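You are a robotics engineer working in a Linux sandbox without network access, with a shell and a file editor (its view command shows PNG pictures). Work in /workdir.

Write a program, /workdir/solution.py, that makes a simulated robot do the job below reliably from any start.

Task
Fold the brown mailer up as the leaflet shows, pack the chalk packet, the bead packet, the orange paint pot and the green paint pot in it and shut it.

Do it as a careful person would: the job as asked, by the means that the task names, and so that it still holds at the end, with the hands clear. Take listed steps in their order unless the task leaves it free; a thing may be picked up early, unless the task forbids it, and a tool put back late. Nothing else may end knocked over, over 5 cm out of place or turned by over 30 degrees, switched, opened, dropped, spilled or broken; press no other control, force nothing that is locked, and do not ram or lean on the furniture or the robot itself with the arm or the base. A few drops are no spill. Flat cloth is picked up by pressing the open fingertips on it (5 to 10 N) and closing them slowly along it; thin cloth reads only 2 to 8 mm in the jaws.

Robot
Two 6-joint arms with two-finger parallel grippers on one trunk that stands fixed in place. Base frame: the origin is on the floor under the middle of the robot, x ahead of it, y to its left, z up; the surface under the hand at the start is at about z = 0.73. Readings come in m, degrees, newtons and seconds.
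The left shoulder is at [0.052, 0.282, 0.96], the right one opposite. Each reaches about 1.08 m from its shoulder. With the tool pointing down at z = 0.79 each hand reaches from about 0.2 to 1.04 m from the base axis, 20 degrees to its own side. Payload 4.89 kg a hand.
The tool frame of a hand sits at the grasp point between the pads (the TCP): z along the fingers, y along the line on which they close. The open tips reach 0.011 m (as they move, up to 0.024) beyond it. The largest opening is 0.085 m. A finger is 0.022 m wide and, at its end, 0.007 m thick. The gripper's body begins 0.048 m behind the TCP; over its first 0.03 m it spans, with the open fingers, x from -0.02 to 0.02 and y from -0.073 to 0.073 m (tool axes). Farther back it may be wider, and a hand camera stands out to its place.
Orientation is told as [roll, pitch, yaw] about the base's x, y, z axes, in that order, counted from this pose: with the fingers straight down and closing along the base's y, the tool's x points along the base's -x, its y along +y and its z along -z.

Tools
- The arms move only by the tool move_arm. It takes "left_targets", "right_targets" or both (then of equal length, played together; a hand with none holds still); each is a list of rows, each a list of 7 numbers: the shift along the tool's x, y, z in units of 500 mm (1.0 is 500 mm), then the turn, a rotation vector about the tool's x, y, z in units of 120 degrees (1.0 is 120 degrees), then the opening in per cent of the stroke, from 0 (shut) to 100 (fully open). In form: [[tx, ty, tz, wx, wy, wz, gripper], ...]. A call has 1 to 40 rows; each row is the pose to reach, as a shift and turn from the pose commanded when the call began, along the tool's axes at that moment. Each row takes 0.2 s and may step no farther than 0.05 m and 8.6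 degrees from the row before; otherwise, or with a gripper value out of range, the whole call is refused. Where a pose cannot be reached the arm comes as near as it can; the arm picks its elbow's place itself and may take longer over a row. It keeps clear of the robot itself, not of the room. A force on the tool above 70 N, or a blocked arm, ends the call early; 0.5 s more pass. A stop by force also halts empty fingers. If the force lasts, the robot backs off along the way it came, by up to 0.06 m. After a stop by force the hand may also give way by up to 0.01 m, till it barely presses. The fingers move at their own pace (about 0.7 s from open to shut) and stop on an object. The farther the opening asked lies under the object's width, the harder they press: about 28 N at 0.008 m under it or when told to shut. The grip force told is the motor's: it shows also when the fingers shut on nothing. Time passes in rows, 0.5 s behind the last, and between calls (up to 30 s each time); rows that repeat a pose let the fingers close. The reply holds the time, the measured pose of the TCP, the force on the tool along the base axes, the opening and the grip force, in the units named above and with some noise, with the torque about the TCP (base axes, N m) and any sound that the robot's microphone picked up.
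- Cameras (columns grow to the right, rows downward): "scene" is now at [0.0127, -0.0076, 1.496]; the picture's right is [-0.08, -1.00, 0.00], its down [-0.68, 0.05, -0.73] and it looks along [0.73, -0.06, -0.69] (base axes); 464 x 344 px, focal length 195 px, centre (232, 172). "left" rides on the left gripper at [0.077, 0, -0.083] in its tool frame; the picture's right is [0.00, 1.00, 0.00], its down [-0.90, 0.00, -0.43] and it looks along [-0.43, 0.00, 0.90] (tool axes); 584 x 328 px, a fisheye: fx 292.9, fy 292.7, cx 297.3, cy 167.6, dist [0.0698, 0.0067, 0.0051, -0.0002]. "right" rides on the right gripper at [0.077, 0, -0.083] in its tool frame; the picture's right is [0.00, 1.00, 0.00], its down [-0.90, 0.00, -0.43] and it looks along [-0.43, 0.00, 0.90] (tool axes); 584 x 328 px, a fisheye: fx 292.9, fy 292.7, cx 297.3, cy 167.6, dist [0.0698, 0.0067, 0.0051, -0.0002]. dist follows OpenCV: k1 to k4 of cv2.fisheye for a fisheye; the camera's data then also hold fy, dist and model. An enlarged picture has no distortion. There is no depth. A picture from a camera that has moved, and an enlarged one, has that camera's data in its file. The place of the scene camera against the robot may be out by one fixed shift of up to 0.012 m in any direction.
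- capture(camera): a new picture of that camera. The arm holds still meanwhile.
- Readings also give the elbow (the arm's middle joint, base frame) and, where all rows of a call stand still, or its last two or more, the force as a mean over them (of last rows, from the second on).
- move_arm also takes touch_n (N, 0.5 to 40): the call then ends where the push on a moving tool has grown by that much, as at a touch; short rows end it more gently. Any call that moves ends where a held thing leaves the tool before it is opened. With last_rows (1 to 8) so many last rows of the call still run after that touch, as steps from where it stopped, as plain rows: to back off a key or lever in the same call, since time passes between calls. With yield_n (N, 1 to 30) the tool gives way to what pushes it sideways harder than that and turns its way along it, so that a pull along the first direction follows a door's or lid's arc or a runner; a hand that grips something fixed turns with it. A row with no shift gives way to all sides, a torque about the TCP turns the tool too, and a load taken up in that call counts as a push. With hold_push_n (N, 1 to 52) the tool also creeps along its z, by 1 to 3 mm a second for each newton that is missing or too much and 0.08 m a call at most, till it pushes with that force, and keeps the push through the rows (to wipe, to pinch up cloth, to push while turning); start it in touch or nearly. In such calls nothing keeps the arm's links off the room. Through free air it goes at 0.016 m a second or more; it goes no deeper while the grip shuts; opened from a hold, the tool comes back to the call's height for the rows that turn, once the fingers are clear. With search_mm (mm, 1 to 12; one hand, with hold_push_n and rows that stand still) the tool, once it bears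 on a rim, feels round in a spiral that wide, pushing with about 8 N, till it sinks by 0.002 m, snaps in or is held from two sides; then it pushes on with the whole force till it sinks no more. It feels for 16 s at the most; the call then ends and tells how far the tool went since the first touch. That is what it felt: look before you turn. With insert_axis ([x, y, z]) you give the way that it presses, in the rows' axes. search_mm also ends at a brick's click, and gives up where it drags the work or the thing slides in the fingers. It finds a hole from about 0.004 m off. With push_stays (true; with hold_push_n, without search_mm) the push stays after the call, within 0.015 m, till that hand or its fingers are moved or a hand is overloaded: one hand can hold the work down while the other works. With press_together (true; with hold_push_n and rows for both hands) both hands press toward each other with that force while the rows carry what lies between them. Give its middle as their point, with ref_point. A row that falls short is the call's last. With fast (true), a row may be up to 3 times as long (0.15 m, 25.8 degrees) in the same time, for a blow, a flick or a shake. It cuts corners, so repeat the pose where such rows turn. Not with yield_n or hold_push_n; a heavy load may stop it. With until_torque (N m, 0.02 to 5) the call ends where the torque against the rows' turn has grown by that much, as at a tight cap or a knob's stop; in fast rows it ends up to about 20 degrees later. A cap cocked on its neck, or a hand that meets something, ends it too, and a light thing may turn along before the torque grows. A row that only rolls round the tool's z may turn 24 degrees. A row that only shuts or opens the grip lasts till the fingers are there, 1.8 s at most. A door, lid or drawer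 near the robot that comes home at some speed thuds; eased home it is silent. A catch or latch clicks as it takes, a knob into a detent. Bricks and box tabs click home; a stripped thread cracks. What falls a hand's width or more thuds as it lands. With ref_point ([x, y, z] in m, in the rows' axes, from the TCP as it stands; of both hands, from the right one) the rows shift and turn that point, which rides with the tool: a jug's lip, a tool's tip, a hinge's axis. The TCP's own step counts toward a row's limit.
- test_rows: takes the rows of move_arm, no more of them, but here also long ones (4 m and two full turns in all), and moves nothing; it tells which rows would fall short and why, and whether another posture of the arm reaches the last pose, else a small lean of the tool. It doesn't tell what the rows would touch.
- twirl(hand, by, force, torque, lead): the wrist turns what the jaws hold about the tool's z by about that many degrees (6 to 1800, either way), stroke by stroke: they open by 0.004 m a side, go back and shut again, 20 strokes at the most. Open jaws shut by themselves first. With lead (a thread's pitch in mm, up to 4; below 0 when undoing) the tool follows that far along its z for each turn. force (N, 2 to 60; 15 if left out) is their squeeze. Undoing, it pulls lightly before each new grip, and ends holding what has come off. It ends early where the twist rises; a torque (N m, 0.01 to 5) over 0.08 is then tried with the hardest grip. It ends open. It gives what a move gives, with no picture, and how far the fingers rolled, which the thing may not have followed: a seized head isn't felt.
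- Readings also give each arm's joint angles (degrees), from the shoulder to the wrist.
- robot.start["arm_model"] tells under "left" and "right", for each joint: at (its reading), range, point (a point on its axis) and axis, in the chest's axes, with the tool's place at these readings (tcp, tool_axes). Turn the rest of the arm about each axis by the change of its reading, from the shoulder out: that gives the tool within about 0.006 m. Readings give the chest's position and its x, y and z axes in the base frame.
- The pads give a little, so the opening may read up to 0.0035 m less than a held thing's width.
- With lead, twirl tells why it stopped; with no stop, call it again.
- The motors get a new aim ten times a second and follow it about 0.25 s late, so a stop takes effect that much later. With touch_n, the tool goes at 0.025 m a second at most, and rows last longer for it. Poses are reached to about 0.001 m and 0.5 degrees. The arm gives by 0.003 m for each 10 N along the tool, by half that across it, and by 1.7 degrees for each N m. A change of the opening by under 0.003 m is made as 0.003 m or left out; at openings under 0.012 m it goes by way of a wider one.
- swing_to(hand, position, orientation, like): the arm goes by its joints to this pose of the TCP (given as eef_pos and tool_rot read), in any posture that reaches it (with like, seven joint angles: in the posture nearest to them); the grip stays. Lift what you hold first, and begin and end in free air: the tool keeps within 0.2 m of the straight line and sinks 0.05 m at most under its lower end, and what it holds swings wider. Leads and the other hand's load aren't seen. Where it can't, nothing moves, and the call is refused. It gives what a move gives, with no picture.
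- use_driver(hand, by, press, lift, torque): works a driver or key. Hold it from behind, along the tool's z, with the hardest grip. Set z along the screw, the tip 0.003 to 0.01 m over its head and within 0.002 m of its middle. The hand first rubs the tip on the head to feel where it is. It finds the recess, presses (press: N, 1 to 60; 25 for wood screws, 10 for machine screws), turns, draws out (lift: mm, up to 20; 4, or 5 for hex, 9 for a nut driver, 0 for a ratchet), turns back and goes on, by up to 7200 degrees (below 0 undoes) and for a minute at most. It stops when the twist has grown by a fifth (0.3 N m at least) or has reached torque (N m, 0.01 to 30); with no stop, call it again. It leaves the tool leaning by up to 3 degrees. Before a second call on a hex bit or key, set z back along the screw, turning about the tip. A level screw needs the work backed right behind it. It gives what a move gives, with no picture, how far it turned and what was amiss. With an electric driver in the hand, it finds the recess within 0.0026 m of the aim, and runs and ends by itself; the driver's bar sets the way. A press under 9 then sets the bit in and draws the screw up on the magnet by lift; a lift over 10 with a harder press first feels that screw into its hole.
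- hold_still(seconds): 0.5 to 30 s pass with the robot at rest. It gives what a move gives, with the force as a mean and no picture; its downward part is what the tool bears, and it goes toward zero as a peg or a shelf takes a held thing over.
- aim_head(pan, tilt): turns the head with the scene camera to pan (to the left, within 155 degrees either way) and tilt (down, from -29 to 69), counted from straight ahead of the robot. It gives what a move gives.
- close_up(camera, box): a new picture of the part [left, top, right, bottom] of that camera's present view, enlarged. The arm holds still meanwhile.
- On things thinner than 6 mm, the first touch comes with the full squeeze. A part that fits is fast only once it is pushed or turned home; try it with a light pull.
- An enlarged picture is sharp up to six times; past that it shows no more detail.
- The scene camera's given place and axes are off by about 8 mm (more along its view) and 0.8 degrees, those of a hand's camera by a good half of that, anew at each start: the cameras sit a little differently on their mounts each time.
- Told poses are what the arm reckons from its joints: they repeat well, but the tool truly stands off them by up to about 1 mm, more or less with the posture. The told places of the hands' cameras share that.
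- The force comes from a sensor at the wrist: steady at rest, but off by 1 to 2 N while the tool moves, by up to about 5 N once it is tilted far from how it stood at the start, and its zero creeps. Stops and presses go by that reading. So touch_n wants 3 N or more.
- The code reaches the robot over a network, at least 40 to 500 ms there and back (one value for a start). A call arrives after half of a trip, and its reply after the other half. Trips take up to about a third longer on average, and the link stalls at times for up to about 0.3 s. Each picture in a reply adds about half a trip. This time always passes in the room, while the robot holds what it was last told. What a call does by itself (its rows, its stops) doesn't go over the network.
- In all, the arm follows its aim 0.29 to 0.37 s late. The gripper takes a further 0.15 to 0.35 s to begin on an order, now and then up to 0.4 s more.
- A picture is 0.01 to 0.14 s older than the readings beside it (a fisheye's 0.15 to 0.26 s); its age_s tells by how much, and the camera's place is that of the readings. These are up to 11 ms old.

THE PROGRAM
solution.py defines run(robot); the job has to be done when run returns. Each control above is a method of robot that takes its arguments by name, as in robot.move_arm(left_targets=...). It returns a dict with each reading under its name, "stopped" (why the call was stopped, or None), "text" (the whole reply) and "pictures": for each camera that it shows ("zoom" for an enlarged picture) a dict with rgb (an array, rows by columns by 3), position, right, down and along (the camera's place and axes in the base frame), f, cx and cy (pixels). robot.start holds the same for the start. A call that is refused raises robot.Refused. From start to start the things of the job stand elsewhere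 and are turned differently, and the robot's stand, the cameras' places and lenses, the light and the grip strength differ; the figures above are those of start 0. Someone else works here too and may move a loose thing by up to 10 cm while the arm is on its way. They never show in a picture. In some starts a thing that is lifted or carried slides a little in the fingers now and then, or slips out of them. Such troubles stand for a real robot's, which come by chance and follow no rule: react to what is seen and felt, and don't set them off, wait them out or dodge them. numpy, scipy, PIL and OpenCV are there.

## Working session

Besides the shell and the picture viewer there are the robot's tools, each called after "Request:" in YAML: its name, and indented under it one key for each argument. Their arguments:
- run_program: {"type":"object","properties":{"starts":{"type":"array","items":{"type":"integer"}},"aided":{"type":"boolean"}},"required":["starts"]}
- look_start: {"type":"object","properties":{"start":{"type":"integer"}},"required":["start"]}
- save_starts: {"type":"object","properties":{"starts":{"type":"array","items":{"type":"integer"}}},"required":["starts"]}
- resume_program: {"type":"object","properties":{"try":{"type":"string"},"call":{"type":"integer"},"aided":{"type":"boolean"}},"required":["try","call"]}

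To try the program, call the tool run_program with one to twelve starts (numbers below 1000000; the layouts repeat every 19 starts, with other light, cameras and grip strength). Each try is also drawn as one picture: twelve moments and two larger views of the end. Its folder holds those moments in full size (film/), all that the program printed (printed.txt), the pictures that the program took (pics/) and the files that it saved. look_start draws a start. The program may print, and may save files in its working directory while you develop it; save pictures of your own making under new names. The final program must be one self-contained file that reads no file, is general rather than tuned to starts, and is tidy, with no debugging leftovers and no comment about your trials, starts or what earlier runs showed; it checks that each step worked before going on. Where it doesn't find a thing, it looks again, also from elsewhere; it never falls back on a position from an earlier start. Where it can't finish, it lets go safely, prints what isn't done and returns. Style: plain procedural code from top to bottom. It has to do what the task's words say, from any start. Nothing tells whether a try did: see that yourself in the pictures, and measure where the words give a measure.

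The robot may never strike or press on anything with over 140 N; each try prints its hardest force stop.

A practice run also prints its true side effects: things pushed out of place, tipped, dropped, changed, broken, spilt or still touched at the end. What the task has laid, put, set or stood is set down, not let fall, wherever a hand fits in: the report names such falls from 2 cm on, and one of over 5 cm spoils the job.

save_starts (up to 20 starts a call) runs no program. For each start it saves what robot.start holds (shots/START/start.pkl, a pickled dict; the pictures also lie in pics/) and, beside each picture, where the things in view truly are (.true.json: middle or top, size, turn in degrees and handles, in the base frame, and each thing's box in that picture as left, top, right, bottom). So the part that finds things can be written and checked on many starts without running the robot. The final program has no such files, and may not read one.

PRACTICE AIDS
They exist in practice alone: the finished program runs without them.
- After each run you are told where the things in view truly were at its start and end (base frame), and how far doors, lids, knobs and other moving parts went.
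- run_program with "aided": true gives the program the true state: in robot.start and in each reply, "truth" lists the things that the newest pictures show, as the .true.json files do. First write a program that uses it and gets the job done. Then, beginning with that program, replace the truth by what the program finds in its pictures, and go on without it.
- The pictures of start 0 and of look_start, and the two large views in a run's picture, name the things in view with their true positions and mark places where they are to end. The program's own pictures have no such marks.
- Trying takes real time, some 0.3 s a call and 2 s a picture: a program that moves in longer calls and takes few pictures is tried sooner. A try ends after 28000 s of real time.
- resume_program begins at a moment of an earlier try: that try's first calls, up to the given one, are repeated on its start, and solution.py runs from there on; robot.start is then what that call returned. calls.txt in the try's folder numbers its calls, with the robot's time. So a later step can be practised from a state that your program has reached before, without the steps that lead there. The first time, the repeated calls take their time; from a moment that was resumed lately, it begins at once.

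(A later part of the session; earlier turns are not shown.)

```bash
cd /workdir; ls dev runs | head -120; cat dev/lib.py
```

```text
dev:
chain.py
e1.py
e2.py
e3.py
e4.py
e5.py
e6.py
geo.py
lib.py
mk.sh
vis.py

runs:
002_start0
003_start0
004_start17
005_start0
006_start17
007_start17
008_start17
009_start17
010_start17
011_start17
012_start17
013_start17
014_start17
015_start17
016_start17
017_start17
018_start17
019_start17
020_start17
021_start17
022_start17
023_start17
024_start17
025_start17
026_start17
027_start17
028_start17
029_start17
030_start17
031_start17
032_start17
033_start17
034_start17
035_start17
036_start17
037_start17
038_start17
import re, numpy as np, cv2, json, pickle, time
from scipy.spatial.transform import Rotation as Rot
np.set_printoptions(precision=4, suppress=True, linewidth=200)
R0 = np.diag([-1., 1., -1.])
S = {}
def A(*a): return np.array(a, float)
def unit(v): v=np.asarray(v,float); return v/np.linalg.norm(v)
def rv(v): return Rot.from_rotvec(np.radians(np.asarray(v,float))).as_matrix()
def Rx(a): return rv([a,0,0])
def Ry(a): return rv([0,a,0])
def Rz(a): return rv([0,0,a])
def rpy(r): return Rot.from_euler('xyz', r, degrees=True).as_matrix() @ R0
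def to_rpy(R): return Rot.from_matrix(R @ R0).as_euler('xyz', degrees=True)
def meas(h, r=None):
    r = r or S['r']
    return np.array(r[h+'_eef_pos'],float), rpy(r[h+'_tool_rot'])
def force(h): return np.array(S['r'][h+'_wrist_force'],float)
def init(robot, grip=None):
    S['robot']=robot; S['r']=robot.start; S['n']=0
    for h in ('left','right'):
        p,R=meas(h); S[h]=(p,R,min(100,robot.start[h+'_gripper_width']/0.085*100) if grip is None else grip[h])
def sync(h):
    p,R=meas(h); S[h]=(p,R,S[h][2])
def interp(a,b,t):
    w=Rot.from_matrix(a[1].T@b[1]).as_rotvec()
    return (a[0]+(b[0]-a[0])*t, a[1]@Rot.from_rotvec(w*t).as_matrix(), a[2]+(b[2]-a[2])*t)
def nsteps(a,b,v,w):
    return int(max(1,np.ceil(np.linalg.norm(b[0]-a[0])/(v*0.2)-1e-6),np.ceil(np.degrees(Rot.from_matrix(a[1].T@b[1]).magnitude())/(w*0.2)-1e-6)))
def go(left=None,right=None,v=0.15,w=40,hold=0,**kw):
    """left/right: lists of waypoints (p,R,g); None entries keep"""
    ways={h:(W if isinstance(W,list) else [W]) for h,W in (('left',left),('right',right)) if W is not None}
    n=max(len(W) for W in ways.values())
    cur={h:S[h] for h in ways}; rows={h:[] for h in ways}
    for i in range(n):
        nxt={}
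        for h,W in ways.items():
            t=W[i] if i<len(W) else cur[h]
            nxt[h]=tuple(cur[h][k] if t[k] is None else t[k] for k in range(3))
        m=max(nsteps(cur[h],nxt[h],v,w) for h in ways)
        for h in ways: rows[h]+=[interp(cur[h],nxt[h],(k+1)/m) for k in range(m)]
        cur=nxt
    for h in ways: rows[h]+=[rows[h][-1]]*hold
    return play(rows,**kw)
def play(rows,**kw):
    n=len(next(iter(rows.values())))
    for i in range(0,n,40):
        args={}; S0=dict(S)
        for h,W in rows.items():
            p0,Q,_=S[h]
            args[h+'_targets']=[[*(Q.T@(p-p0)/0.5).tolist(),*(np.degrees(Rot.from_matrix(Q.T@R).as_rotvec())/120).tolist(),float(np.clip(g,0,100))] for p,R,g in W[i:i+40]]
        r=S['robot'].move_arm(**args,**kw); S['r']=r; S['n']+=1
        for h,W in rows.items(): S[h]=W[i:i+40][-1]
        odd={k:v for k,v in r.items() if not k.startswith(('left_','right_','chest','head','truth','pictures','text','time','stopped')) and 'allow a turn' not in k and 'stops so far' not in k}
        if r['stopped'] and 'as much as was asked' not in r['stopped']: print('   !!STOP',r['stopped'])
        if odd:
            print('   !!',odd)
            if any('out of reach' in k for k in odd) and not S.get('lenient'): raise SystemError('short')
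        for h in rows:
            if 'hold_push_n' in kw or any(k.startswith(h+' hand out') for k in odd): sync(h)
            elif r['stopped']:
                m=re.search(r'row (\d+)',r['stopped'])
                if m and 'line' in r['stopped']:
                    k=int(m.group(1)); W=[S0[h]]+rows[h][i:i+40]; a,b=W[k-1],W[k]; d=b[0]-a[0]
                    t=float((meas(h)[0]-a[0])@d/max(d@d,1e-12)); S[h]=interp(a,b,min(t,1.))
                else: sync(h)
        keep()
        if r['stopped']: break
    return r
def call(name,**kw):
    r=getattr(S['robot'],name)(**kw); S['n']+=1
    if 'left_eef_pos' in r: S['r']=r
    keep()
    return r
def st(tag=''):
    r=S['r']; o=f"[{S['n']}] {tag} t={r['time']:.1f}"
    for h in ('left','right'):
        p,R=meas(h); q=toL(p) if 'M' in S else p
        o+=f" | {h[0].upper()} {np.round(q*1000,1)} e={np.round((p-S[h][0])*1000,1)} F={force(h)} w={r[h+'_gripper_width']*1000:.1f}"
    if r['stopped']: o+=' STOP '+str(r['stopped'])[:70]
    for k in r:
        if 'sound' in k and r[k]: o+=f' {k}={r[k]}'
    print(o)
def things(r): 
    t=r.get('truth') or []
    if isinstance(t,dict): t=t.get('things',t)
    return {x['name']:x for x in t}
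def setM(c,yaw):
    S['M']=(A(c[0],c[1],0.73),Rz(yaw))
def toW(q): return S['M'][0]+S['M'][1]@np.asarray(q,float)
def toL(p): return S['M'][1].T@(np.asarray(p,float)-S['M'][0])

AB={'front wall':'F','back wall':'B','lid':'Lid','left front ear':'lfe','right front ear':'rfe','left back ear':'lbe','right back ear':'rbe','left outer wall':'LO','left wall top':'LT','left inner wall':'LI','right outer wall':'RO','right wall top':'RT','right inner wall':'RI','left lid wing':'lw','right lid wing':'rw'}
def angles(r=None):
    T=things(r or S['r']); o=' '.join(f"{AB.get(n[13:],n[13:])}={t['now']:.0f}" for n,t in sorted(T.items()) if 'now' in t)
    if 'brown mailer' in T:
        m=T['brown mailer']; o+=f" @{np.round(toL(m['centre'])*1000)} y{m['yaw']} t{m['tilt']}"
    return o
def L(x,y,z): return toW(A(x,y,z)/1000)
def LR(R): return S['M'][1]@R@R0
def snap(cam='scene',tag=''):
    r=call('capture',camera=cam); print('    pic',cam,tag,angles(r)); return r
def zoom(c=None,half=0.2,tag=''):
    cam=S.get('scene') or S['robot'].start['pictures'].get('scene')
    d=(L(20,0,50) if c is None else c)-cam['position']; z=d@cam['along']
    u=cam['cx']+cam['f']*(d@cam['right'])/z; v=cam['cy']+cam['f']*(d@cam['down'])/z; k=cam['f']*half/z
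    r=call('close_up',camera='scene',box=[int(u-k),int(v-k*.74),int(u+k),int(v+k*.74)]); print('    zoom',tag,angles(r)); return r
def tipz(g):
    return np.interp(g,[0,25,50,75,100],[24,23.8,21.8,17.6,11])/1000
def tip(q,R,g,side=0,dy=0.):
    """pose that puts the inner bottom edge of finger `side` (+1: tool +y) at local q (mm)"""
    return (L(*q)-R@A(0,side*(g*0.000425+dy/1000),tipz(g)),R,g)
def tipat(h,side=0):
    p,R=meas(h); g=S[h][2]
    return toL(p+R@A(0,side*g*0.000425,tipz(g)))*1000
def ang(*names):
    T=things(S['r']); inv={v:k for k,v in AB.items()}
    return ' '.join(f"{n}={T.get('brown mailer '+inv.get(n,n),{}).get('now')}" for n in names)
def cs(a): return np.cos(np.radians(a)),np.sin(np.radians(a))
def tq(h): return np.array(S['r'][h+'_wrist_torque'],float)
def now(n): 
    inv={v:k for k,v in AB.items()}
    return things(S['r']).get('brown mailer '+inv.get(n,n),{}).get('now')

def keep():
    with open('state.pkl','ab') as f: pickle.dump({k:v for k,v in S.items() if k not in('robot','r')},f)
def resume(robot,run,n):
    import glob
    S['robot']=robot; S['r']=robot.start
    with open(glob.glob(f'/workdir/runs/{run}*/state.pkl')[0],'rb') as f:
        while True:
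            d=pickle.load(f)
            if d['n']==n: S.update(d); break
    keep()
def begin(robot):
    init(robot); S['scene']={k:v for k,v in robot.start['pictures']['scene'].items() if k!='rgb'}
    m=things(robot.start)['brown mailer']; setM(m['centre'],m['yaw']+90)
def reM():
    T=things(S['r']); m=T['brown mailer']; setM(m['centre'],m['yaw']+90)

def ori(cam,lean=0,to=0):
    """camera toward azimuth cam, hand leaning by lean toward azimuth to (blank frame)"""
    c,s=cs(to); return LR(rv(A(-s,c,0)*lean)@Rz(cam-180))
def truthM():
    r=S['r']
    if 'brown mailer' not in things(r): r=call('capture',camera='scene')
    T=things(r)
    if 'brown mailer' not in T: print('no truth'); return
    m=T['brown mailer']; old=S['M']; setM(m['centre'],m['yaw']+90)
    d=old[1].T@(S['M'][0]-old[0]); print('   M moved',np.round(d[:2]*1000),np.round(Rot.from_matrix(old[1].T@S['M'][1]).as_rotvec()[2]*57.3,1),'tilt',m['tilt'])
def up(h,z,g=None):
    p,R,g0=S[h]; return (A(p[0],p[1],max(p[2],0.73+z/1000)),R,g0 if g is None else g)
def park(h,g=None):
    s=1 if h=='left' else -1
    return [up(h,150,g),(A(0.55,s*0.45,0.98),R0,g)]
def pin(h,x,y,R,n=24):
    go(**{h:[tip((x,y,60),R,0),tip((x,y,12),R,0)]},v=0.2)
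    go(**{h:tip((x,y,-5),R,0)},touch_n=5); z=tipat(h)[2]
    p,_,_=tip((x,y,z-n/2),R,0)
    go(**{h:(p-A(0.004*n/24,0,0),R,0)},v=0.03,hold=2); print('   pin',h,round(z,1),force(h))
def unpin(h,z=60):
    p,R,g=S[h]; m=meas(h)[0]
    go(**{h:[(m+A(0,0,0.004),R,g)]},v=0.04); go(**{h:(m+A(0,0,z/1000),R,g)})
def shift(h,c,yaw,cam=90,at=(0,90),via=None,n=6):
    R=ori(cam)
    go(**{h:[tip((*at,100),R,100),tip((*at,12),R,100)]},v=0.25,w=43)
    go(**{h:tip((*at,-5),R,100)},touch_n=4); z=tipat(h)[2]
    W=[tip((*at,z-n),R,100)]
    for cc,yy in (via or [])+[(c,yaw)]:
        setM(cc,yy); W.append(tip((*at,z-n),ori(cam),100))
    go(**{h:W},v=0.08,w=30); print('   drag',z,force(h),tq(h))
    go(**{h:tip((*at,100),ori(cam),100)}); truthM()
def scoop(h,e,az,r,cam,end=50):
    """lift the edge at point e (mm) whose outward direction is azimuth az, hinge r inside"""
    R=ori(cam,3,az); o=A(*cs(az),0); side=1 if (S['M'][1].T@R[:,1])@o>0 else -1
    def P(d,z): return tip(A(*e,z)-o*d,R,100,side)
    go(**{h:[P(-9,60),P(-9,10)]},v=0.2); go(**{h:P(-9,-5)},touch_n=4); z=tipat(h,side)[2]
    return P,z
def scoop2(h,P,z,r,end=50,d=5):
    go(**{h:[P(d,z-.3),P(d,z+4),P(d-5,z+3),P(d-5,z-.5),P(d+.5,z-.5)]},v=0.015,hold=2); f0=force(h)
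    go(**{h:[P(d+.5+r*(1-cs(b)[0]),z-.3+(r-2)*cs(b)[1]) for b in np.linspace(0,end,11)]},v=0.05,hold=1); print('   scoop z',round(z,1),f0,force(h),angles())
def onwall(hinge,az,th,r,R,half=7,g=0):
    """shut tip touching the outer face of a panel hinged at `hinge`, flat direction az, folded by th"""
    o=A(*cs(az),0); c,s=cs(th); u=o*c+A(0,0,s); n=o*s-A(0,0,c); Q=S['M'][1].T@R
    d=1.35+7*abs(Q[:,1]@n)+10*abs(Q[:,0]@n)
    return tip(A(*hinge,1.35)+u*r+n*d,R,g)
def yawM(): return np.degrees(np.arctan2(S['M'][1][1,0],S['M'][1][0,0]))
def carry(h,way,lift=2,v=0.08):
    """held flap: move blank frame through way=[(c,yaw)]"""
    p,R,g=S[h]; q=toL(p); Q=S['M'][1].T@R; W=[(p+A(0,0,lift/1000),R,g)]
    for c,y in way:
        setM(c,y); W.append((toW(q)+A(0,0,lift/1000),S['M'][1]@Q,g))
    W.append((toW(q),S['M'][1]@Q,g))
    go(**{h:W},v=v,w=25,hold=2); print('   carried',force(h),tq(h),S['r'][h+'_gripper_width'])
def width(h): return S['r'][h+'_gripper_width']*1000
HAND={1:'left',-1:'right'}
def ear(s,e,bmax=135,hold=5,z=22,lean=7):
    """s side, e=-1 front/+1 back"""
    h=HAND[s]; hx=e*(59+z*np.tan(np.radians(lean)))
    def on(b,r=38,off=0):
        az=90+e*np.interp(b,[0,60,135],[-10,0,40]); R=ori(s*az,40,s*az); Q=S['M'][1].T@R
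        c,sn=cs(b); u=A(-e*sn,s*c,0); n=A(e*c,s*sn,0)
        d=1.35+7*abs(Q[:,1]@n)+10*abs(Q[:,0]@n)+off
        return tip(A(hx,s*87,z)+u*r+n*d,R,0)
    go(**{h:[on(-5,120,15),on(-10,38,10)]},v=0.15)
    go(**{h:[on(b) for b in np.linspace(0,bmax,10)]},v=0.06,hold=int(hold*5)); print('  ear',s,e,force(h),angles())
    go(**{h:[on(b) for b in np.linspace(bmax,60,6)]+[on(60,60,40)]},v=0.1,hold=1); print('   free',angles(),S['n'])
    return on
def pinbase(s,n=16,y=30):
    R=ori(90*s,25,90*s); h=HAND[s]
    go(**{h:tip((-8,s*(y+45),110),R,0)},v=0.2); go(**{h:tip((-8,s*(y+20),60),R,0)},v=0.2)
    pin(h,-8,s*y,R,n)
def grip_edge(h,e,az,cam,r):
    """after scoop2: close on the flap, upright over its hinge"""
    R=ori(cam); q=A(*e)-A(*cs(az))*r
    go(**{h:[tip((*q,45),R,g) for g in (100,80,60,40,20)]+[tip((*q,38),R,10),tip((*q,38),R,0)]},v=0.015,hold=4); print('grip',width(h),force(h),angles())
def side_up(s):
    h=HAND[s]; R=ori(180)
    go(**{h:tip((0,s*230,100),R,100)},v=0.2)
    P,z=scoop(h,(0,s*226),90*s,64,180)
    repin(HAND[-s])
    scoop2(h,P,z,64,50,d=4)
    grip_edge(h,(0,s*226),90*s,180,66)
    assert width(h)>1.5
    def arc(b): c,sn=cs(b); return tip((0,s*(90.5+69*c),38+69*sn+np.interp(b,[0,90],[0,0])),R,0)
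    for b in (30,60,88):
        go(**{h:[arc(b-20),arc(b-10),arc(b)]},v=0.06,hold=2); print(b,angles(),force(h))
    go(**{h:[arc(b) for b in (80,70,60,55)]},v=0.08); p,_,_=S[h]; q=toL(p)*1000
    go(**{h:[(p,R,60)]},hold=2); go(**{h:[(L(0,q[1]+s*20,q[2]+60),R,60)]},v=0.15); print('free',angles(),S['n'])
def fork(s,y,z,lean,w):
    return tip((0,s*y,z),ori(180,lean,90*s),w/0.85,-s)
def repin(h,n=24):
    sync(h); p,R,g=S[h]; f=force(h)[2]
    go(**{h:(p-A(0.004*n/24,0,(n-f)/2100),R,g)},v=0.03,hold=2); print('   repin',f,force(h))
def lid_up(x0=0):
    R=ori(90); x=236
    grip_edge('left',(297.5,0),0,90,62); assert width('left')>1.5
    def arc(b): c,s=cs(b); return tip((59+174.5*c,0,38+174.5*s),R,0)
    go(left=[arc(b) for b in range(10,106,5)],v=0.1,hold=5); print(angles())
    go(left=[arc(b) for b in (90,80,70,60,55)],v=0.1); p,_,_=S['left']; q=toL(p)*1000
    go(left=[(p,R,70)],hold=2); go(left=[(L(q[0]+20,0,q[2]+60),R,70),(L(260,0,q[2]+60),R,0)],v=0.15); print('free',angles(),S['n'])
def ear(s,e,bmax=135,hold=5,z=13,r=42):
    h=HAND[s]; hx=e*59
    def on(b,r=r,off=0):
        if e>0: az=90+np.interp(b,[0,60,135],[-10,0,40]); R=ori(s*az,40,s*az)
        else: az=180-max(b,0); R=ori(s*az,14,s*az)
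        Q=S['M'][1].T@R
        c,sn=cs(b); u=A(-e*sn,s*c,0); n=A(e*c,s*sn,0)
        d=1.35+7*abs(Q[:,1]@n)+10*abs(Q[:,0]@n)+off
        return tip(A(hx,s*87,z if e>0 else z-4)+u*r+n*d,R,0)
    if e>0: go(**{h:[on(0,130,55),on(0,r-5,55)]},v=0.15)
    else: W=on(0,r-5,55); go(**{h:[(W[0]+A(0,0,0.08),W[1],0),W]},v=0.15)
    go(**{h:[on(b) for b in np.linspace(0,bmax,10)]},v=0.06,hold=int(hold*5)); print('  ear',s,e,force(h),angles())
    W=on(70,r,25)
    go(**{h:[on(b) for b in np.linspace(bmax,70,6)]+[W,on(70,r+10,70) if e>0 else (W[0]+A(0,0,0.08),W[1],0)]},v=0.1,hold=1); print('   free',angles(),S['n'])
def extra(): return [l for l in S['r']['text'].split('\n') if not l.startswith(('left','right','chest','head','time','force stops'))]
def A5(s=1): 
    n='l' if s>0 else 'r'; N=n.upper()
    return ' '.join(x for x in ang('F','B',n+'fe',n+'be',N+'O',N+'T',N+'I').split() if 'None' not in x)
def snd(): return [l for l in extra() if 'stops so far' not in l]
def press_to(h,n,v=0.02):
    p,R,g=S[h]; f=force(h)[2]; d=n-f
    go(**{h:(p-A(0.004*d/24,0,d/2200),R,g)},v=v,hold=3)
def ear(s,e,bmax=148,hold=5,z=13,r=42):
    h=HAND[s]; hx=e*59
    def on(b,r=r,off=0):
        if e>0: az=90+np.interp(b,[0,60,135],[-10,0,40]); R=ori(s*az,40,s*az)
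        else: az=180-max(b,0); R=ori(s*az,14,s*az)
        Q=S['M'][1].T@R
        c,sn=cs(b); u=A(-e*sn,s*c,0); n=A(e*c,s*sn,0)
        d=1.35+7*abs(Q[:,1]@n)+10*abs(Q[:,0]@n)+off
        return tip(A(hx,s*87,z if e>0 else z-4)+u*r+n*d,R,0)
    if e>0: go(**{h:[on(0,130,55),on(0,r-5,55)]},v=0.15)
    else: W=on(0,r-5,55); go(**{h:[(W[0]+A(0,0,0.08),W[1],0),W]},v=0.15)
    go(**{h:[on(b) for b in np.linspace(0,bmax,10)]},v=0.06,hold=int(hold*5)); print('  ear',s,e,force(h),A5(s))
    if e>0: out=[on(b) for b in np.linspace(bmax,75,6)]+[on(75,r,25),on(75,r+10,70)]
    else: W=on(100,r-6); out=[on(b) for b in np.linspace(bmax,110,4)]+[W,(W[0]-W[1][:,2]*0.09,W[1],0)]
    go(**{h:out},v=0.1,hold=1); print('   free',A5(s),S['n'])
def roll(s):
    h=HAND[s]; o=HAND[-s]
    def F(w,y=88): return tip((-24,s*y,22),ori(180,18,180),w/.85)
    go(**{h:[tip((0,s*260,130),ori(180,25,90*s),60),fork(s,215,75,50,55),fork(s,185,75,50,55)]},v=0.15)
    go(**{h:[fork(s,*k) for k in [(150,95,50,55),(115,107,50,55),(85,108,50,55),(58,99,50,55),(48,72.5,30,52),(53,48,10,41),(68,38,0,25),(78,36,0,15)]]},v=0.06,hold=2); print('fork',A5(s),force(h),width(h),S['n'])
    go(**{h:F(14)},v=0.05,hold=1); go(**{h:F(6)},hold=6); print(A5(s),force(h),width(h),snd(),S['n'],angles()[-30:])
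    R=ori(180,43,-88*s)
    def P(z,n=0): p,_,_=tip((20,s*95,z+5),R,0); return (p-A(0.004*n/24,0,0),R,0)
    unpin(o,80); go(**{o:[tip((20,-s*10,110),R,0),P(85),P(72)]},v=0.15)
    go(**{o:P(46,35)},v=0.03,hold=5); print('press',A5(s),force(h),force(o),tipat(o).round(1),snd(),S['n'])
    for w in (9.4,3,9.4,3,9.4):
        r=go(**{h:F(w)},hold=15); print(w,A5(s),force(h),force(o),round(width(h),1),snd(),S['n'])
        if 'click' in r.get('heard',''): break
    go(**{o:[P(85),tip((20,-s*30,110),R,0)]},v=0.06); go(**{h:F(30)},hold=5); print(A5(s),snd(),S['n'])
    go(**{h:tip((-45,s*88,100),ori(180,18,180),30/.85)})
def pack(name,x,y,cam,w0,wobj,across):
    """across: world azimuth of closing axis"""
    h='right'; T=S['goods'][name]; c=A(*T['centre']); g=w0/.85
    az=(across+90-213+90)%180+213-90; R=Rz(az-180)@R0; zt=0.734+0.006+tipz(wobj/.85)
    go(right=[up(h,130),(A(c[0],c[1],0.88),R,g)],v=0.25); go(right=(A(c[0],c[1],zt),R,g),v=0.12)
    go(right=(None,None,(wobj-8)/.85),hold=6); print('  got',name,width(h),force(h))
    Q=ori(cam); p=L(x,y,0)
    go(right=[(A(c[0],c[1],0.87),R,None),(A(p[0],p[1],0.87),Q,None),(A(p[0],p[1],zt+0.006),Q,None)],v=0.2,hold=1); print('  over',width(h),force(h))
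    go(right=(A(p[0],p[1],zt-0.002),Q,None),v=0.02,hold=2); print('  down',force(h))
    go(right=(None,None,(wobj+5)/.85),hold=4); go(right=(A(p[0],p[1],0.87),Q,None),v=0.12); print('  put',S['n'],snd())
def pack(name,x,y,wobj,lean=0):
    h='right'; T=S['goods'][name]; c=A(*T['centre']); g=(wobj+22)/.85; dz=9
    az=(T['yaw']+90-200+90)%180+200-90 if 'packet' in name else 200
    R=Rz(az-180)@R0; zt=0.734+dz/1000+tipz(wobj/.85)
    go(right=[up(h,150),(A(c[0],c[1],0.88),R,g)],v=0.25); sync(h); go(right=(A(c[0],c[1],zt),R,g),v=0.12)
    go(right=(None,None,(wobj-8)/.85),hold=6); print('  got',name,width(h),force(h))
    s=np.sign(y); Q=ori(180,lean,-90*s); co,si=cs(lean)
    q=A(x,y,2.7)+A(0,-s*20,0)*(lean>0)+A(0,s*co,si)*20*(lean>0)+A(0,-s*si,co)*dz
    def P(d,g=None): p,_,_=tip(q,Q,wobj/.85); return (p-Q[:,2]*d/1000,Q,g)
    go(right=[(A(c[0],c[1],0.87),R,None),P(105),P(6)],v=0.2,hold=1); print('  over',width(h),force(h))
    go(right=P(0),v=0.02,hold=2); print('  down',force(h))
    go(right=P(0,(wobj+6)/.85),hold=4); go(right=[P(20)],v=0.04); go(right=P(105),v=0.15); print('  put',S['n'],snd())
```

```bash
cd /workdir/dev; cat e4.py; echo ------; cat e5.py; echo -----; cat e6.py; echo ------; cat geo.py; echo -----; cat vis.py; cat mk.sh
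```

```text
def run(robot):
    begin(robot)
    go(left=tip((10,-5,60),ori(90,30,90),0))
    P,z=scoop('right',(-124.3,-35),180,65,-90)
    pin('left',10,-5,ori(90,30,90))
    scoop2('right',P,z,65,48)
    if now('F')<10: return
    R=ori(-90)
    go(right=[tip((-59,-35,44),R,g) for g in (100,80,60,40,20)]+[tip((-59,-35,38),R,10),tip((-59,-35,38),R,0)],v=0.01,hold=4); print('grip',width('right'),force('right'),tq('right'),angles())
    unpin('left'); go(left=park('left'),v=0.25); print(force('right'),tq('right'),angles())
    carry("right",[((0.68,0.19),45),((0.68,0.17),90)]); truthM()
    R=ori(-90)
    go(right=[tip((-59,-35,38),R,10),tip((-75,-35,38),R,80),tip((-75,-35,100),R,80)],v=0.05); truthM(); print(angles(),S['n'])
    R=ori(90,25,180); H=(-59,35)
    go(right=[tip((-150,35,100),ori(180),0),tip((-150,35,100),R,0),tip((-130,35,30),R,0)],v=0.2)
    pin('left',25,35,ori(0,40,0),16)
    def on(b): return onwall(H,180,b,np.interp(b,[20,70],[58,50]),R)
    go(right=[on(b) for b in range(40,91,10)],v=0.08); print(ang('F'),force('right'))
    for a,t in ((128,0),(128,20),(145,0),(155,0),(165,0),(175,0)):
        r=go(right=[on(b) for b in np.linspace(85,a,8)],v=0.06,hold=3); print(a,ang('F','lfe','rfe'),force('right'),tipat('right'),force('left'),S['n'])
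        if r['stopped']: break
        if t: call('hold_still',seconds=t); print('  held',ang('F'),force('right'))
        f=force('right')
        go(right=[on(b) for b in np.linspace(a,60,8)],v=0.08,hold=3); print('   free',angles(),S['n'])
        if np.linalg.norm(f)>28: break
    zoom(L(0,0,30),0.2)
------
def run(robot):
    resume(robot,'019',32); truthM()
    R=ori(90,25,180); go(right=tip((-110,35,110),R,0))
    unpin('left')
    go(left=[tip((150,0,100),ori(45,20,0),0),tip((300,0,60),ori(90,3,0),100)],right=[tip((-110,0,110),ori(135,20,180),0),tip((-35,0,100),ori(180,15,180),0)],v=0.2)
    P,z=scoop('left',(297.5,0),0,60,90)
    go(right=tip((-22,0,60),ori(180,15,180),0)); pin('right',-10,0,ori(180,15,180))
    scoop2('left',P,z,60,50,d=4)
    lid_up()
    R=ori(0,50,0)
    go(left=[tip((270,0,120),ori(45,25,0),0),tip((240,0,42),R,0),tip((115,0,38),R,0)],v=0.2)
    R=ori(0,40,0)
    def on(b): return onwall((58,0),0,b,52,R)
    go(left=[on(b) for b in np.linspace(50,140,10)],v=0.06,hold=2); print(angles(),force('left'),force('right'),S['n'])
    unpin('right',10); go(right=[tip((-25,0,70),ori(180,25,180),0),tip((-45,0,80),ori(180,35,180),0)],v=0.08); print(angles(),force('left'))
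    for a in (150,160,170,178):
        go(left=[on(a-5),on(a)],v=0.04,hold=3); print(a,angles(),force('left'),S['n'])
        if now('B')>157: break
    zoom(L(0,0,60),0.25)
    call('hold_still',seconds=10)
    go(left=[on(b) for b in np.linspace(a,75,8)]+[tip((200,0,50),R,0),tip((270,0,60),R,0)],v=0.06,hold=3); print('   free',angles(),S['n'])
    truthM()
    go(left=[tip((300,0,230),ori(45,20,0),0),(A(0.55,0.5,1.0),R0,0)],right=[tip((-70,-35,100),ori(135,20,180),30),tip((-63,-35,100),ori(90),50)],v=0.25)
    R=ori(90)
    go(right=[tip((-59,-35,38),R,50),tip((-59,-35,38),R,0)],hold=5); print(width('right'),angles())
    carry('right',[((0.68,0.21),45),((0.68,0.19),0)])
    R=ori(90)
    go(right=[tip((-59,-35,38),R,50)],hold=3); go(right=[tip((-59,-35,110),R,50)]); truthM(); print(angles(),S['n'])
    go(right=[tip((-59,-75,110),ori(180),0)],v=0.2)
    pinbase(-1)
    go(left=tip((60,280,120),ori(100,40,100),0),v=0.25)
    ear(1,1); go(left=tip((-60,200,100),ori(135,30,120),0))
    ear(1,-1); zoom(L(0,0,40),0.2)
-----
def run(robot):
    resume(robot,'037',167); s=-1; h='right'; o='left'
    def F(w,y=88): return tip((-24,s*y,22),ori(180,18,180),w/.85)
    go(**{h:F(9.4)},hold=5)
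    for n in (22,28,34,40):
        press_to(o,n); r=S['r']; print(n,A5(s),force(h),force(o),round(width(h),1),snd(),S['n'])
        if 'click' in r.get('heard',''): break
        r=go(**{h:F(6)},hold=8); print('  ',A5(s),snd())
        if 'click' in r.get('heard',''): break
        r=go(**{h:F(9.4)},hold=8); print('  ',A5(s),snd())
        if 'click' in r.get('heard',''): break
    else: return
    unpin(o,30); go(left=[tip((20,30,110),S[o][1],0),(A(0.55,0.5,1.0),R0,0)],v=0.2)
    go(**{h:F(30)},hold=5); print(A5(s),snd(),S['n'])
    go(**{h:[tip((-45,s*88,100),ori(180,18,180),30/.85),(A(0.5,-0.4,1.0),R0,50)]},v=0.25)
    r=call('capture',camera='scene'); truthM()
    S['goods']=things(zoom(A(0.78,-0.24,0.74),0.2))
    pack('orange paint pot',-30,0,35); pack('green paint pot',22,0,35)
    pack('chalk packet',0,48,40,18); pack('bead packet',0,-48,40,18)
    go(right=(A(0.5,-0.3,1.0),R0,50),v=0.25); zoom(L(0,0,40),0.2); print(S['n'])
------
# clearance model (mm, blank frame)
import numpy as np, cv2
from scipy.spatial import cKDTree
from scipy.spatial.transform import Rotation as Rot
R0=np.diag([-1.,1.,-1.])
def A(*a): return np.array(a,float)
def rv(v): return Rot.from_rotvec(np.radians(np.asarray(v,float))).as_matrix()
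def cs(a): return np.cos(np.radians(a)),np.sin(np.radians(a))
def ori(cam,lean=0,to=0):
    c,s=cs(to); return rv(A(-s,c,0)*lean)@rv([0,0,cam-180])@R0
def tipz(w): return np.interp(w/0.85,[0,25,50,75,100],[24,23.8,21.8,17.6,11])
def box(x,y,z,d=4):
    g=[np.linspace(a,b,max(2,int(abs(b-a)/d)+1)) for a,b in (x,y,z)]
    P=np.stack(np.meshgrid(*g,indexing='ij'),-1); m=np.ones(P.shape[:3],bool); m[1:-1,1:-1,1:-1]=False
    return P[m]
def cyl(r,z0,z1,d=5):
    a=np.linspace(0,2*np.pi,int(2*np.pi*r/d),endpoint=False)
    return np.vstack([np.c_[rr*np.cos(a),rr*np.sin(a),a*0+z] for z in np.arange(z0,z1+.1,d) for rr in ([r] if z>z0 else [r,r*.7,r*.4])])*A(1,1,-1)
_c={}
def hand(w=0):
    """points in tool frame (TCP origin), and whether they belong to the fingertip (first 30 mm)"""
    if w in _c: return _c[w]
    t=tipz(w); P=[]
    for s in (1,-1):
        for d in np.arange(0,112,3.):
            out=np.interp(d,[0,6,36,46,87,100,112],[w/2+7,w/2+13,w/2+13,w/2+33,63+w*.15,60+w*.1,38])
            inn=np.interp(d,[0,37,45,88,90],[w/2,w/2,w/2+5,7,0]); hx=np.interp(d,[0,36,42,90,112],[11,11,19.5,20,30])
            P.append(box((-hx,hx),(s*inn,s*out),(t-d,t-d))) 
    P+=[cyl(37.5,90,140),cyl(45,140,260),box((60,90),(-20,20),(-80,-118)),box((30,60),(-10,10),(-105,-120)),box((-53,-30),(-12,12),(-84,-124))]
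    P=np.unique(np.vstack(P),axis=0); _c[w]=P; return P
def place(q,R,w=0,side=0,skip=0):
    P=hand(w); t=tipz(w); P=P[P[:,2]<=t-skip+1e-6]
    return (P-A(0,side*w/2,t))@R.T+A(*q)
def poly(pts,d=4):
    pts=np.array(pts,float); lo=pts.min(0); hi=pts.max(0)
    G=np.stack(np.meshgrid(np.arange(lo[0],hi[0],d),np.arange(lo[1],hi[1],d)),-1).reshape(-1,2)
    G=G[[cv2.pointPolygonTest(pts.astype(np.float32),tuple(map(float,g)),False)>=0 for g in G]]
    E=[a+(b-a)*t for a,b in zip(pts,np.roll(pts,1,0)) for t in np.linspace(0,1,int(np.linalg.norm(b-a)/2)+2)]
    G=np.vstack([G,E]); return np.c_[G,np.full(len(G),1.35)]
def rect(x0,x1,y0,y1): return poly([(x0,y0),(x1,y0),(x1,y1),(x0,y1)])
FL={'F':rect(-124.3,-59,-88,88),'B':rect(59,124.3,-88,88),'Lid':rect(124.3,237,-80,80),'tuck':poly([(237,-75),(276,-75),(291,-68),(297.5,-53),(297.5,53),(291,68),(276,75),(237,75)]),
 'e':poly([(62,87),(122.5,87),(120.5,117.5),(106,142.5),(62,142.5)]),'w':poly([(126.5,80),(232.5,80),(230,115),(213,135.3),(176,135.3),(153,122),(140,110)]),
 'O':rect(-60.7,60.7,90.7,155.8),'T':rect(-57,57,155.8,162.7),'I':rect(-55,55,162.7,227),'base':rect(-59,59,-90.7,90.7)}
def fold(P,pt,ax,a):
    o=A(*pt,1.35); return (P-o)@rv(A(*ax)*a).T+o
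def mailer(**a):
    g=lambda k,d=90: a.get(k,d); M={'base':FL['base']}
    fB=lambda P: fold(P,(59,0),(0,-1,0),g('B')); fF=lambda P: fold(P,(-59,0),(0,1,0),g('F')); fL=lambda P: fB(fold(P,(124.3,0),(0,-1,0),g('Lid',-22)))
    M['F']=fF(FL['F']); M['B']=fB(FL['B']); M['Lid']=fL(FL['Lid']); M['tuck']=fL(fold(FL['tuck'],(237,0),(0,-1,0),g('tuck',0)))
    for s,n in ((1,'l'),(-1,'r')):
        m=A(1,s,1); N=n.upper()
        M[n+'fe']=fF(fold(FL['e'],(0,87),(1,0,0),g(n+'fe'))*A(-1,s,1)); M[n+'be']=fB(fold(FL['e'],(0,87),(1,0,0),g(n+'be'))*m)
        M[n+'w']=fL(fold(FL['w'],(0,80),(1,0,0),g(n+'w',0))*m)
        fO=lambda P: fold(P,(0,90.7),(1,0,0),g(N+'O')); fT=lambda P: fO(fold(P,(0,155.8),(1,0,0),g(N+'T')))
        M[N+'O']=fO(FL['O'])*m; M[N+'T']=fT(FL['T'])*m; M[N+'I']=fT(fold(FL['I'],(0,162.7),(1,0,0),g(N+'I')))*m
    return M
def dist(P,Q): return cKDTree(Q).query(P,distance_upper_bound=60)[0].min()
def near(P,M,lim=12):
    T=cKDTree(P); o={k:round(float(T.query(v,distance_upper_bound=60)[0].min())-1.35,1) for k,v in M.items()}
    o['table']=round(float(P[:,2].min()),1)
    return {k:v for k,v in o.items() if v<lim}
def draw(M,hands,out,views=((0,2),(1,2),(1,0)),k=1.3,lim=((-200,260),(-230,230),(-10,300))):
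    ims=[]
    for i,j in views:
        im=np.full((int(460*k),int((lim[i][1]-lim[i][0])*k),3),255,np.uint8)
        for P,c in [(np.vstack(list(M.values())),(40,110,170))]+list(zip(hands,[(255,0,0),(0,150,0),(0,0,255),(200,0,200)]*5)):
            u=((P[:,i]-lim[i][0])*k).astype(int); v=(im.shape[0]-1-(P[:,j]-lim[j][0])*k).astype(int)
            if i==1: u=im.shape[1]-1-u
            ok=(u>=0)&(v>=0)&(u<im.shape[1])&(v<im.shape[0]); im[v[ok],u[ok]]=c
        ims.append(im)
    cv2.imwrite(out,np.hstack(ims))
import pickle
AM=pickle.load(open('/workdir/shots/17/start.pkl','rb'))['arm_model']
def fk(h,q):
    m=AM[h]; R=np.eye(3); t=np.zeros(3); pts=[];axs=[]
    for i in range(7):
        p=A(*m['point'][i]); a=A(*m['axis'][i]); pts.append(R@p+t); axs.append(R@a)
        Q=rv(a*(q[i]-m['at'][i])); t=R@(p-Q@p)+t; R=R@Q
    o=A(0,0,0.96); return R@A(*m['tcp'])+t+o,R@np.array(m['tool_axes']).T,np.array(pts)+o,np.array(axs)
def ik(h,p,R,q=None):
    q=np.array(AM[h]['at'] if q is None else q,float)
    for it in range(200):
        p0,Q,P,X=fk(h,q); e=np.r_[p-p0,0.3*Rot.from_matrix(R@Q.T).as_rotvec()]
        if np.linalg.norm(e)<1e-4: break
        e*=min(1,0.05/np.linalg.norm(e)); J=np.vstack([np.cross(X,p0-P).T,0.3*X.T])
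        q+=np.degrees(J.T@np.linalg.solve(J@J.T+1e-5*np.eye(6),e))
    return q,np.linalg.norm(p-p0)
def tube(a,b,r,d=12):
    a=A(*a);b=A(*b);u=(b-a)/np.linalg.norm(b-a); v=np.cross(u,[0.3,0.5,0.8]); v/=np.linalg.norm(v); w=np.cross(u,v)
    t=np.linspace(0,2*np.pi,int(2*np.pi*r/d),endpoint=False); C=np.outer(np.cos(t),v)*r+np.outer(np.sin(t),w)*r
    return np.vstack([a+(b-a)*s+C for s in np.linspace(0,1,int(np.linalg.norm(b-a)/d)+2)]+[a+C*.5,b+C*.5])
def arm(h,q,R,w=0,side=0,c=(0.68,0.19),yaw=0):
    """arm points in the blank frame for tip q"""
    Z=rv([0,0,yaw]); o=A(*c,0.73); p=o+Z@(A(*q)-R@A(0,side*w/2,tipz(w)))/1000
    j,e=ik(h,p,Z@R); _,Q,P,X=fk(h,j); P=(P-o)@Z*1000; X=X@Z
    w3=(p-o)@Z*1000-R[:,2]*242; w2=w3-X[5]*((w3-P[5])@X[5]); w1=w2-X[4]*((w2-P[4])@X[4])
    el=P[3]-X[4]*((P[3]-w1)@X[4]); u=(w2-w1)/np.linalg.norm(w2-w1); v=(w3-w2)/np.linalg.norm(w3-w2)
    return np.vstack([tube(el,w1,42),tube(w1-u*60,w2,44),tube(w2-v*60,w3,42),tube(w3-R[:,2]*60,w3+R[:,2]*90,42)]),np.round(j[[0,1,3,4,5,6]]).astype(int),round(e*1000)
-----
import numpy as np, cv2, json, glob, sys
from PIL import Image
def load(path):
    c=json.load(open(path.replace('.png','.json'))); c={k:(np.array(v) if isinstance(v,list) else v) for k,v in c.items()}
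    c['rgb']=np.array(Image.open(path).convert('RGB')); return c
def project(c,P):
    d=np.asarray(P,float)-c['position']; x,y,z=d@c['right'],d@c['down'],d@c['along']
    if c.get('model')=='fisheye':
        r=np.hypot(x,y)+1e-12; th=np.arctan2(r,z); k=c['dist']; t2=th*th
        s=th*(1+t2*(k[0]+t2*(k[1]+t2*(k[2]+t2*k[3]))))/r
        return np.stack([c['cx']+c['f']*x*s,c['cy']+c['fy']*y*s],-1)
    z=np.maximum(z,1e-6)
    return np.stack([c['cx']+c['f']*x/z,c['cy']+c['f']*y/z],-1)
def rect(c,o,ex,ey,w,h,res):
    u,v=np.meshgrid(np.arange(w),np.arange(h)); P=o+u[...,None]*res*np.array(ex)+v[...,None]*res*np.array(ey)
    m=project(c,P).astype(np.float32)-0.5
    ok=(m[...,0]>=0)&(m[...,1]>=0)&(m[...,0]<c['rgb'].shape[1]-1)&(m[...,1]<c['rgb'].shape[0]-1)
    return cv2.remap(c['rgb'],m[...,0],m[...,1],cv2.INTER_CUBIC),ok
def grid(im,x0,y0,sx,sy,step=10):
    # x0,y0 mm at pixel 0; sx, sy mm per px
    im=im.copy(); H,W=im.shape[:2]; ov=im.copy()
    for x in range(-500,501,step):
        u=int(round((x-x0)/sx))
        if 0<=u<W:
            cv2.line(ov,(u,0),(u,H),(255,0,0) if x%50==0 else (0,0,255),1)
            if x%(2*step)==0: cv2.putText(im,str(x),(u-10,12),0,0.4,(255,255,0)); cv2.putText(ov,str(x),(u-10,12),0,0.4,(255,255,0))
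        v=int(round((x-y0)/sy))
        if 0<=v<H:
            cv2.line(ov,(0,v),(W,v),(255,0,0) if x%50==0 else (0,0,255),1)
            if x%(2*step)==0: cv2.putText(im,str(x),(0,v+4),0,0.4,(255,255,0)); cv2.putText(ov,str(x),(0,v+4),0,0.4,(255,255,0))
    return cv2.addWeighted(im,0.8,ov,0.2,0)
def montage(paths,cols,out,scale=1.0,flip=False):
    ims=[Image.open(p).convert('RGB') if isinstance(p,str) else Image.fromarray(p) for p in paths]
    ims=[i.resize((int(i.width*scale),int(i.height*scale)),Image.LANCZOS) for i in ims]
    w=max(i.width for i in ims);h=max(i.height for i in ims)
    M=Image.new('RGB',(w*cols,h*((len(ims)+cols-1)//cols)))
    for k,i in enumerate(ims): M.paste(i,((k%cols)*w,(k//cols)*h))
    M.save(out)
#!/bin/bash
cd /workdir/dev; cat lib.py "$@" > ../solution.py
```

```bash
cd /workdir; ls runs/038_start17 runs/038_start17/pics | head -30; ls shots/17/pics; ls *.png *.jpg 2>/dev/null; ls /tmp/*.png 2>/dev/null | head -50
```

```text
runs/038_start17:
calls.txt
film
film.png
pics
printed.txt
solution.py
state.pkl

runs/038_start17/pics:
228_scene.json
228_scene.png
229_zoom.json
229_zoom.png
265_zoom.json
265_zoom.png
000_left.json
000_left.png
000_left.true.json
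000_right.json
000_right.png
000_right.true.json
000_scene.json
000_scene.png
000_scene.true.json
/tmp/a.png
/tmp/all.png
/tmp/b.png
/tmp/left.png
/tmp/right.png
/tmp/scene.png
```

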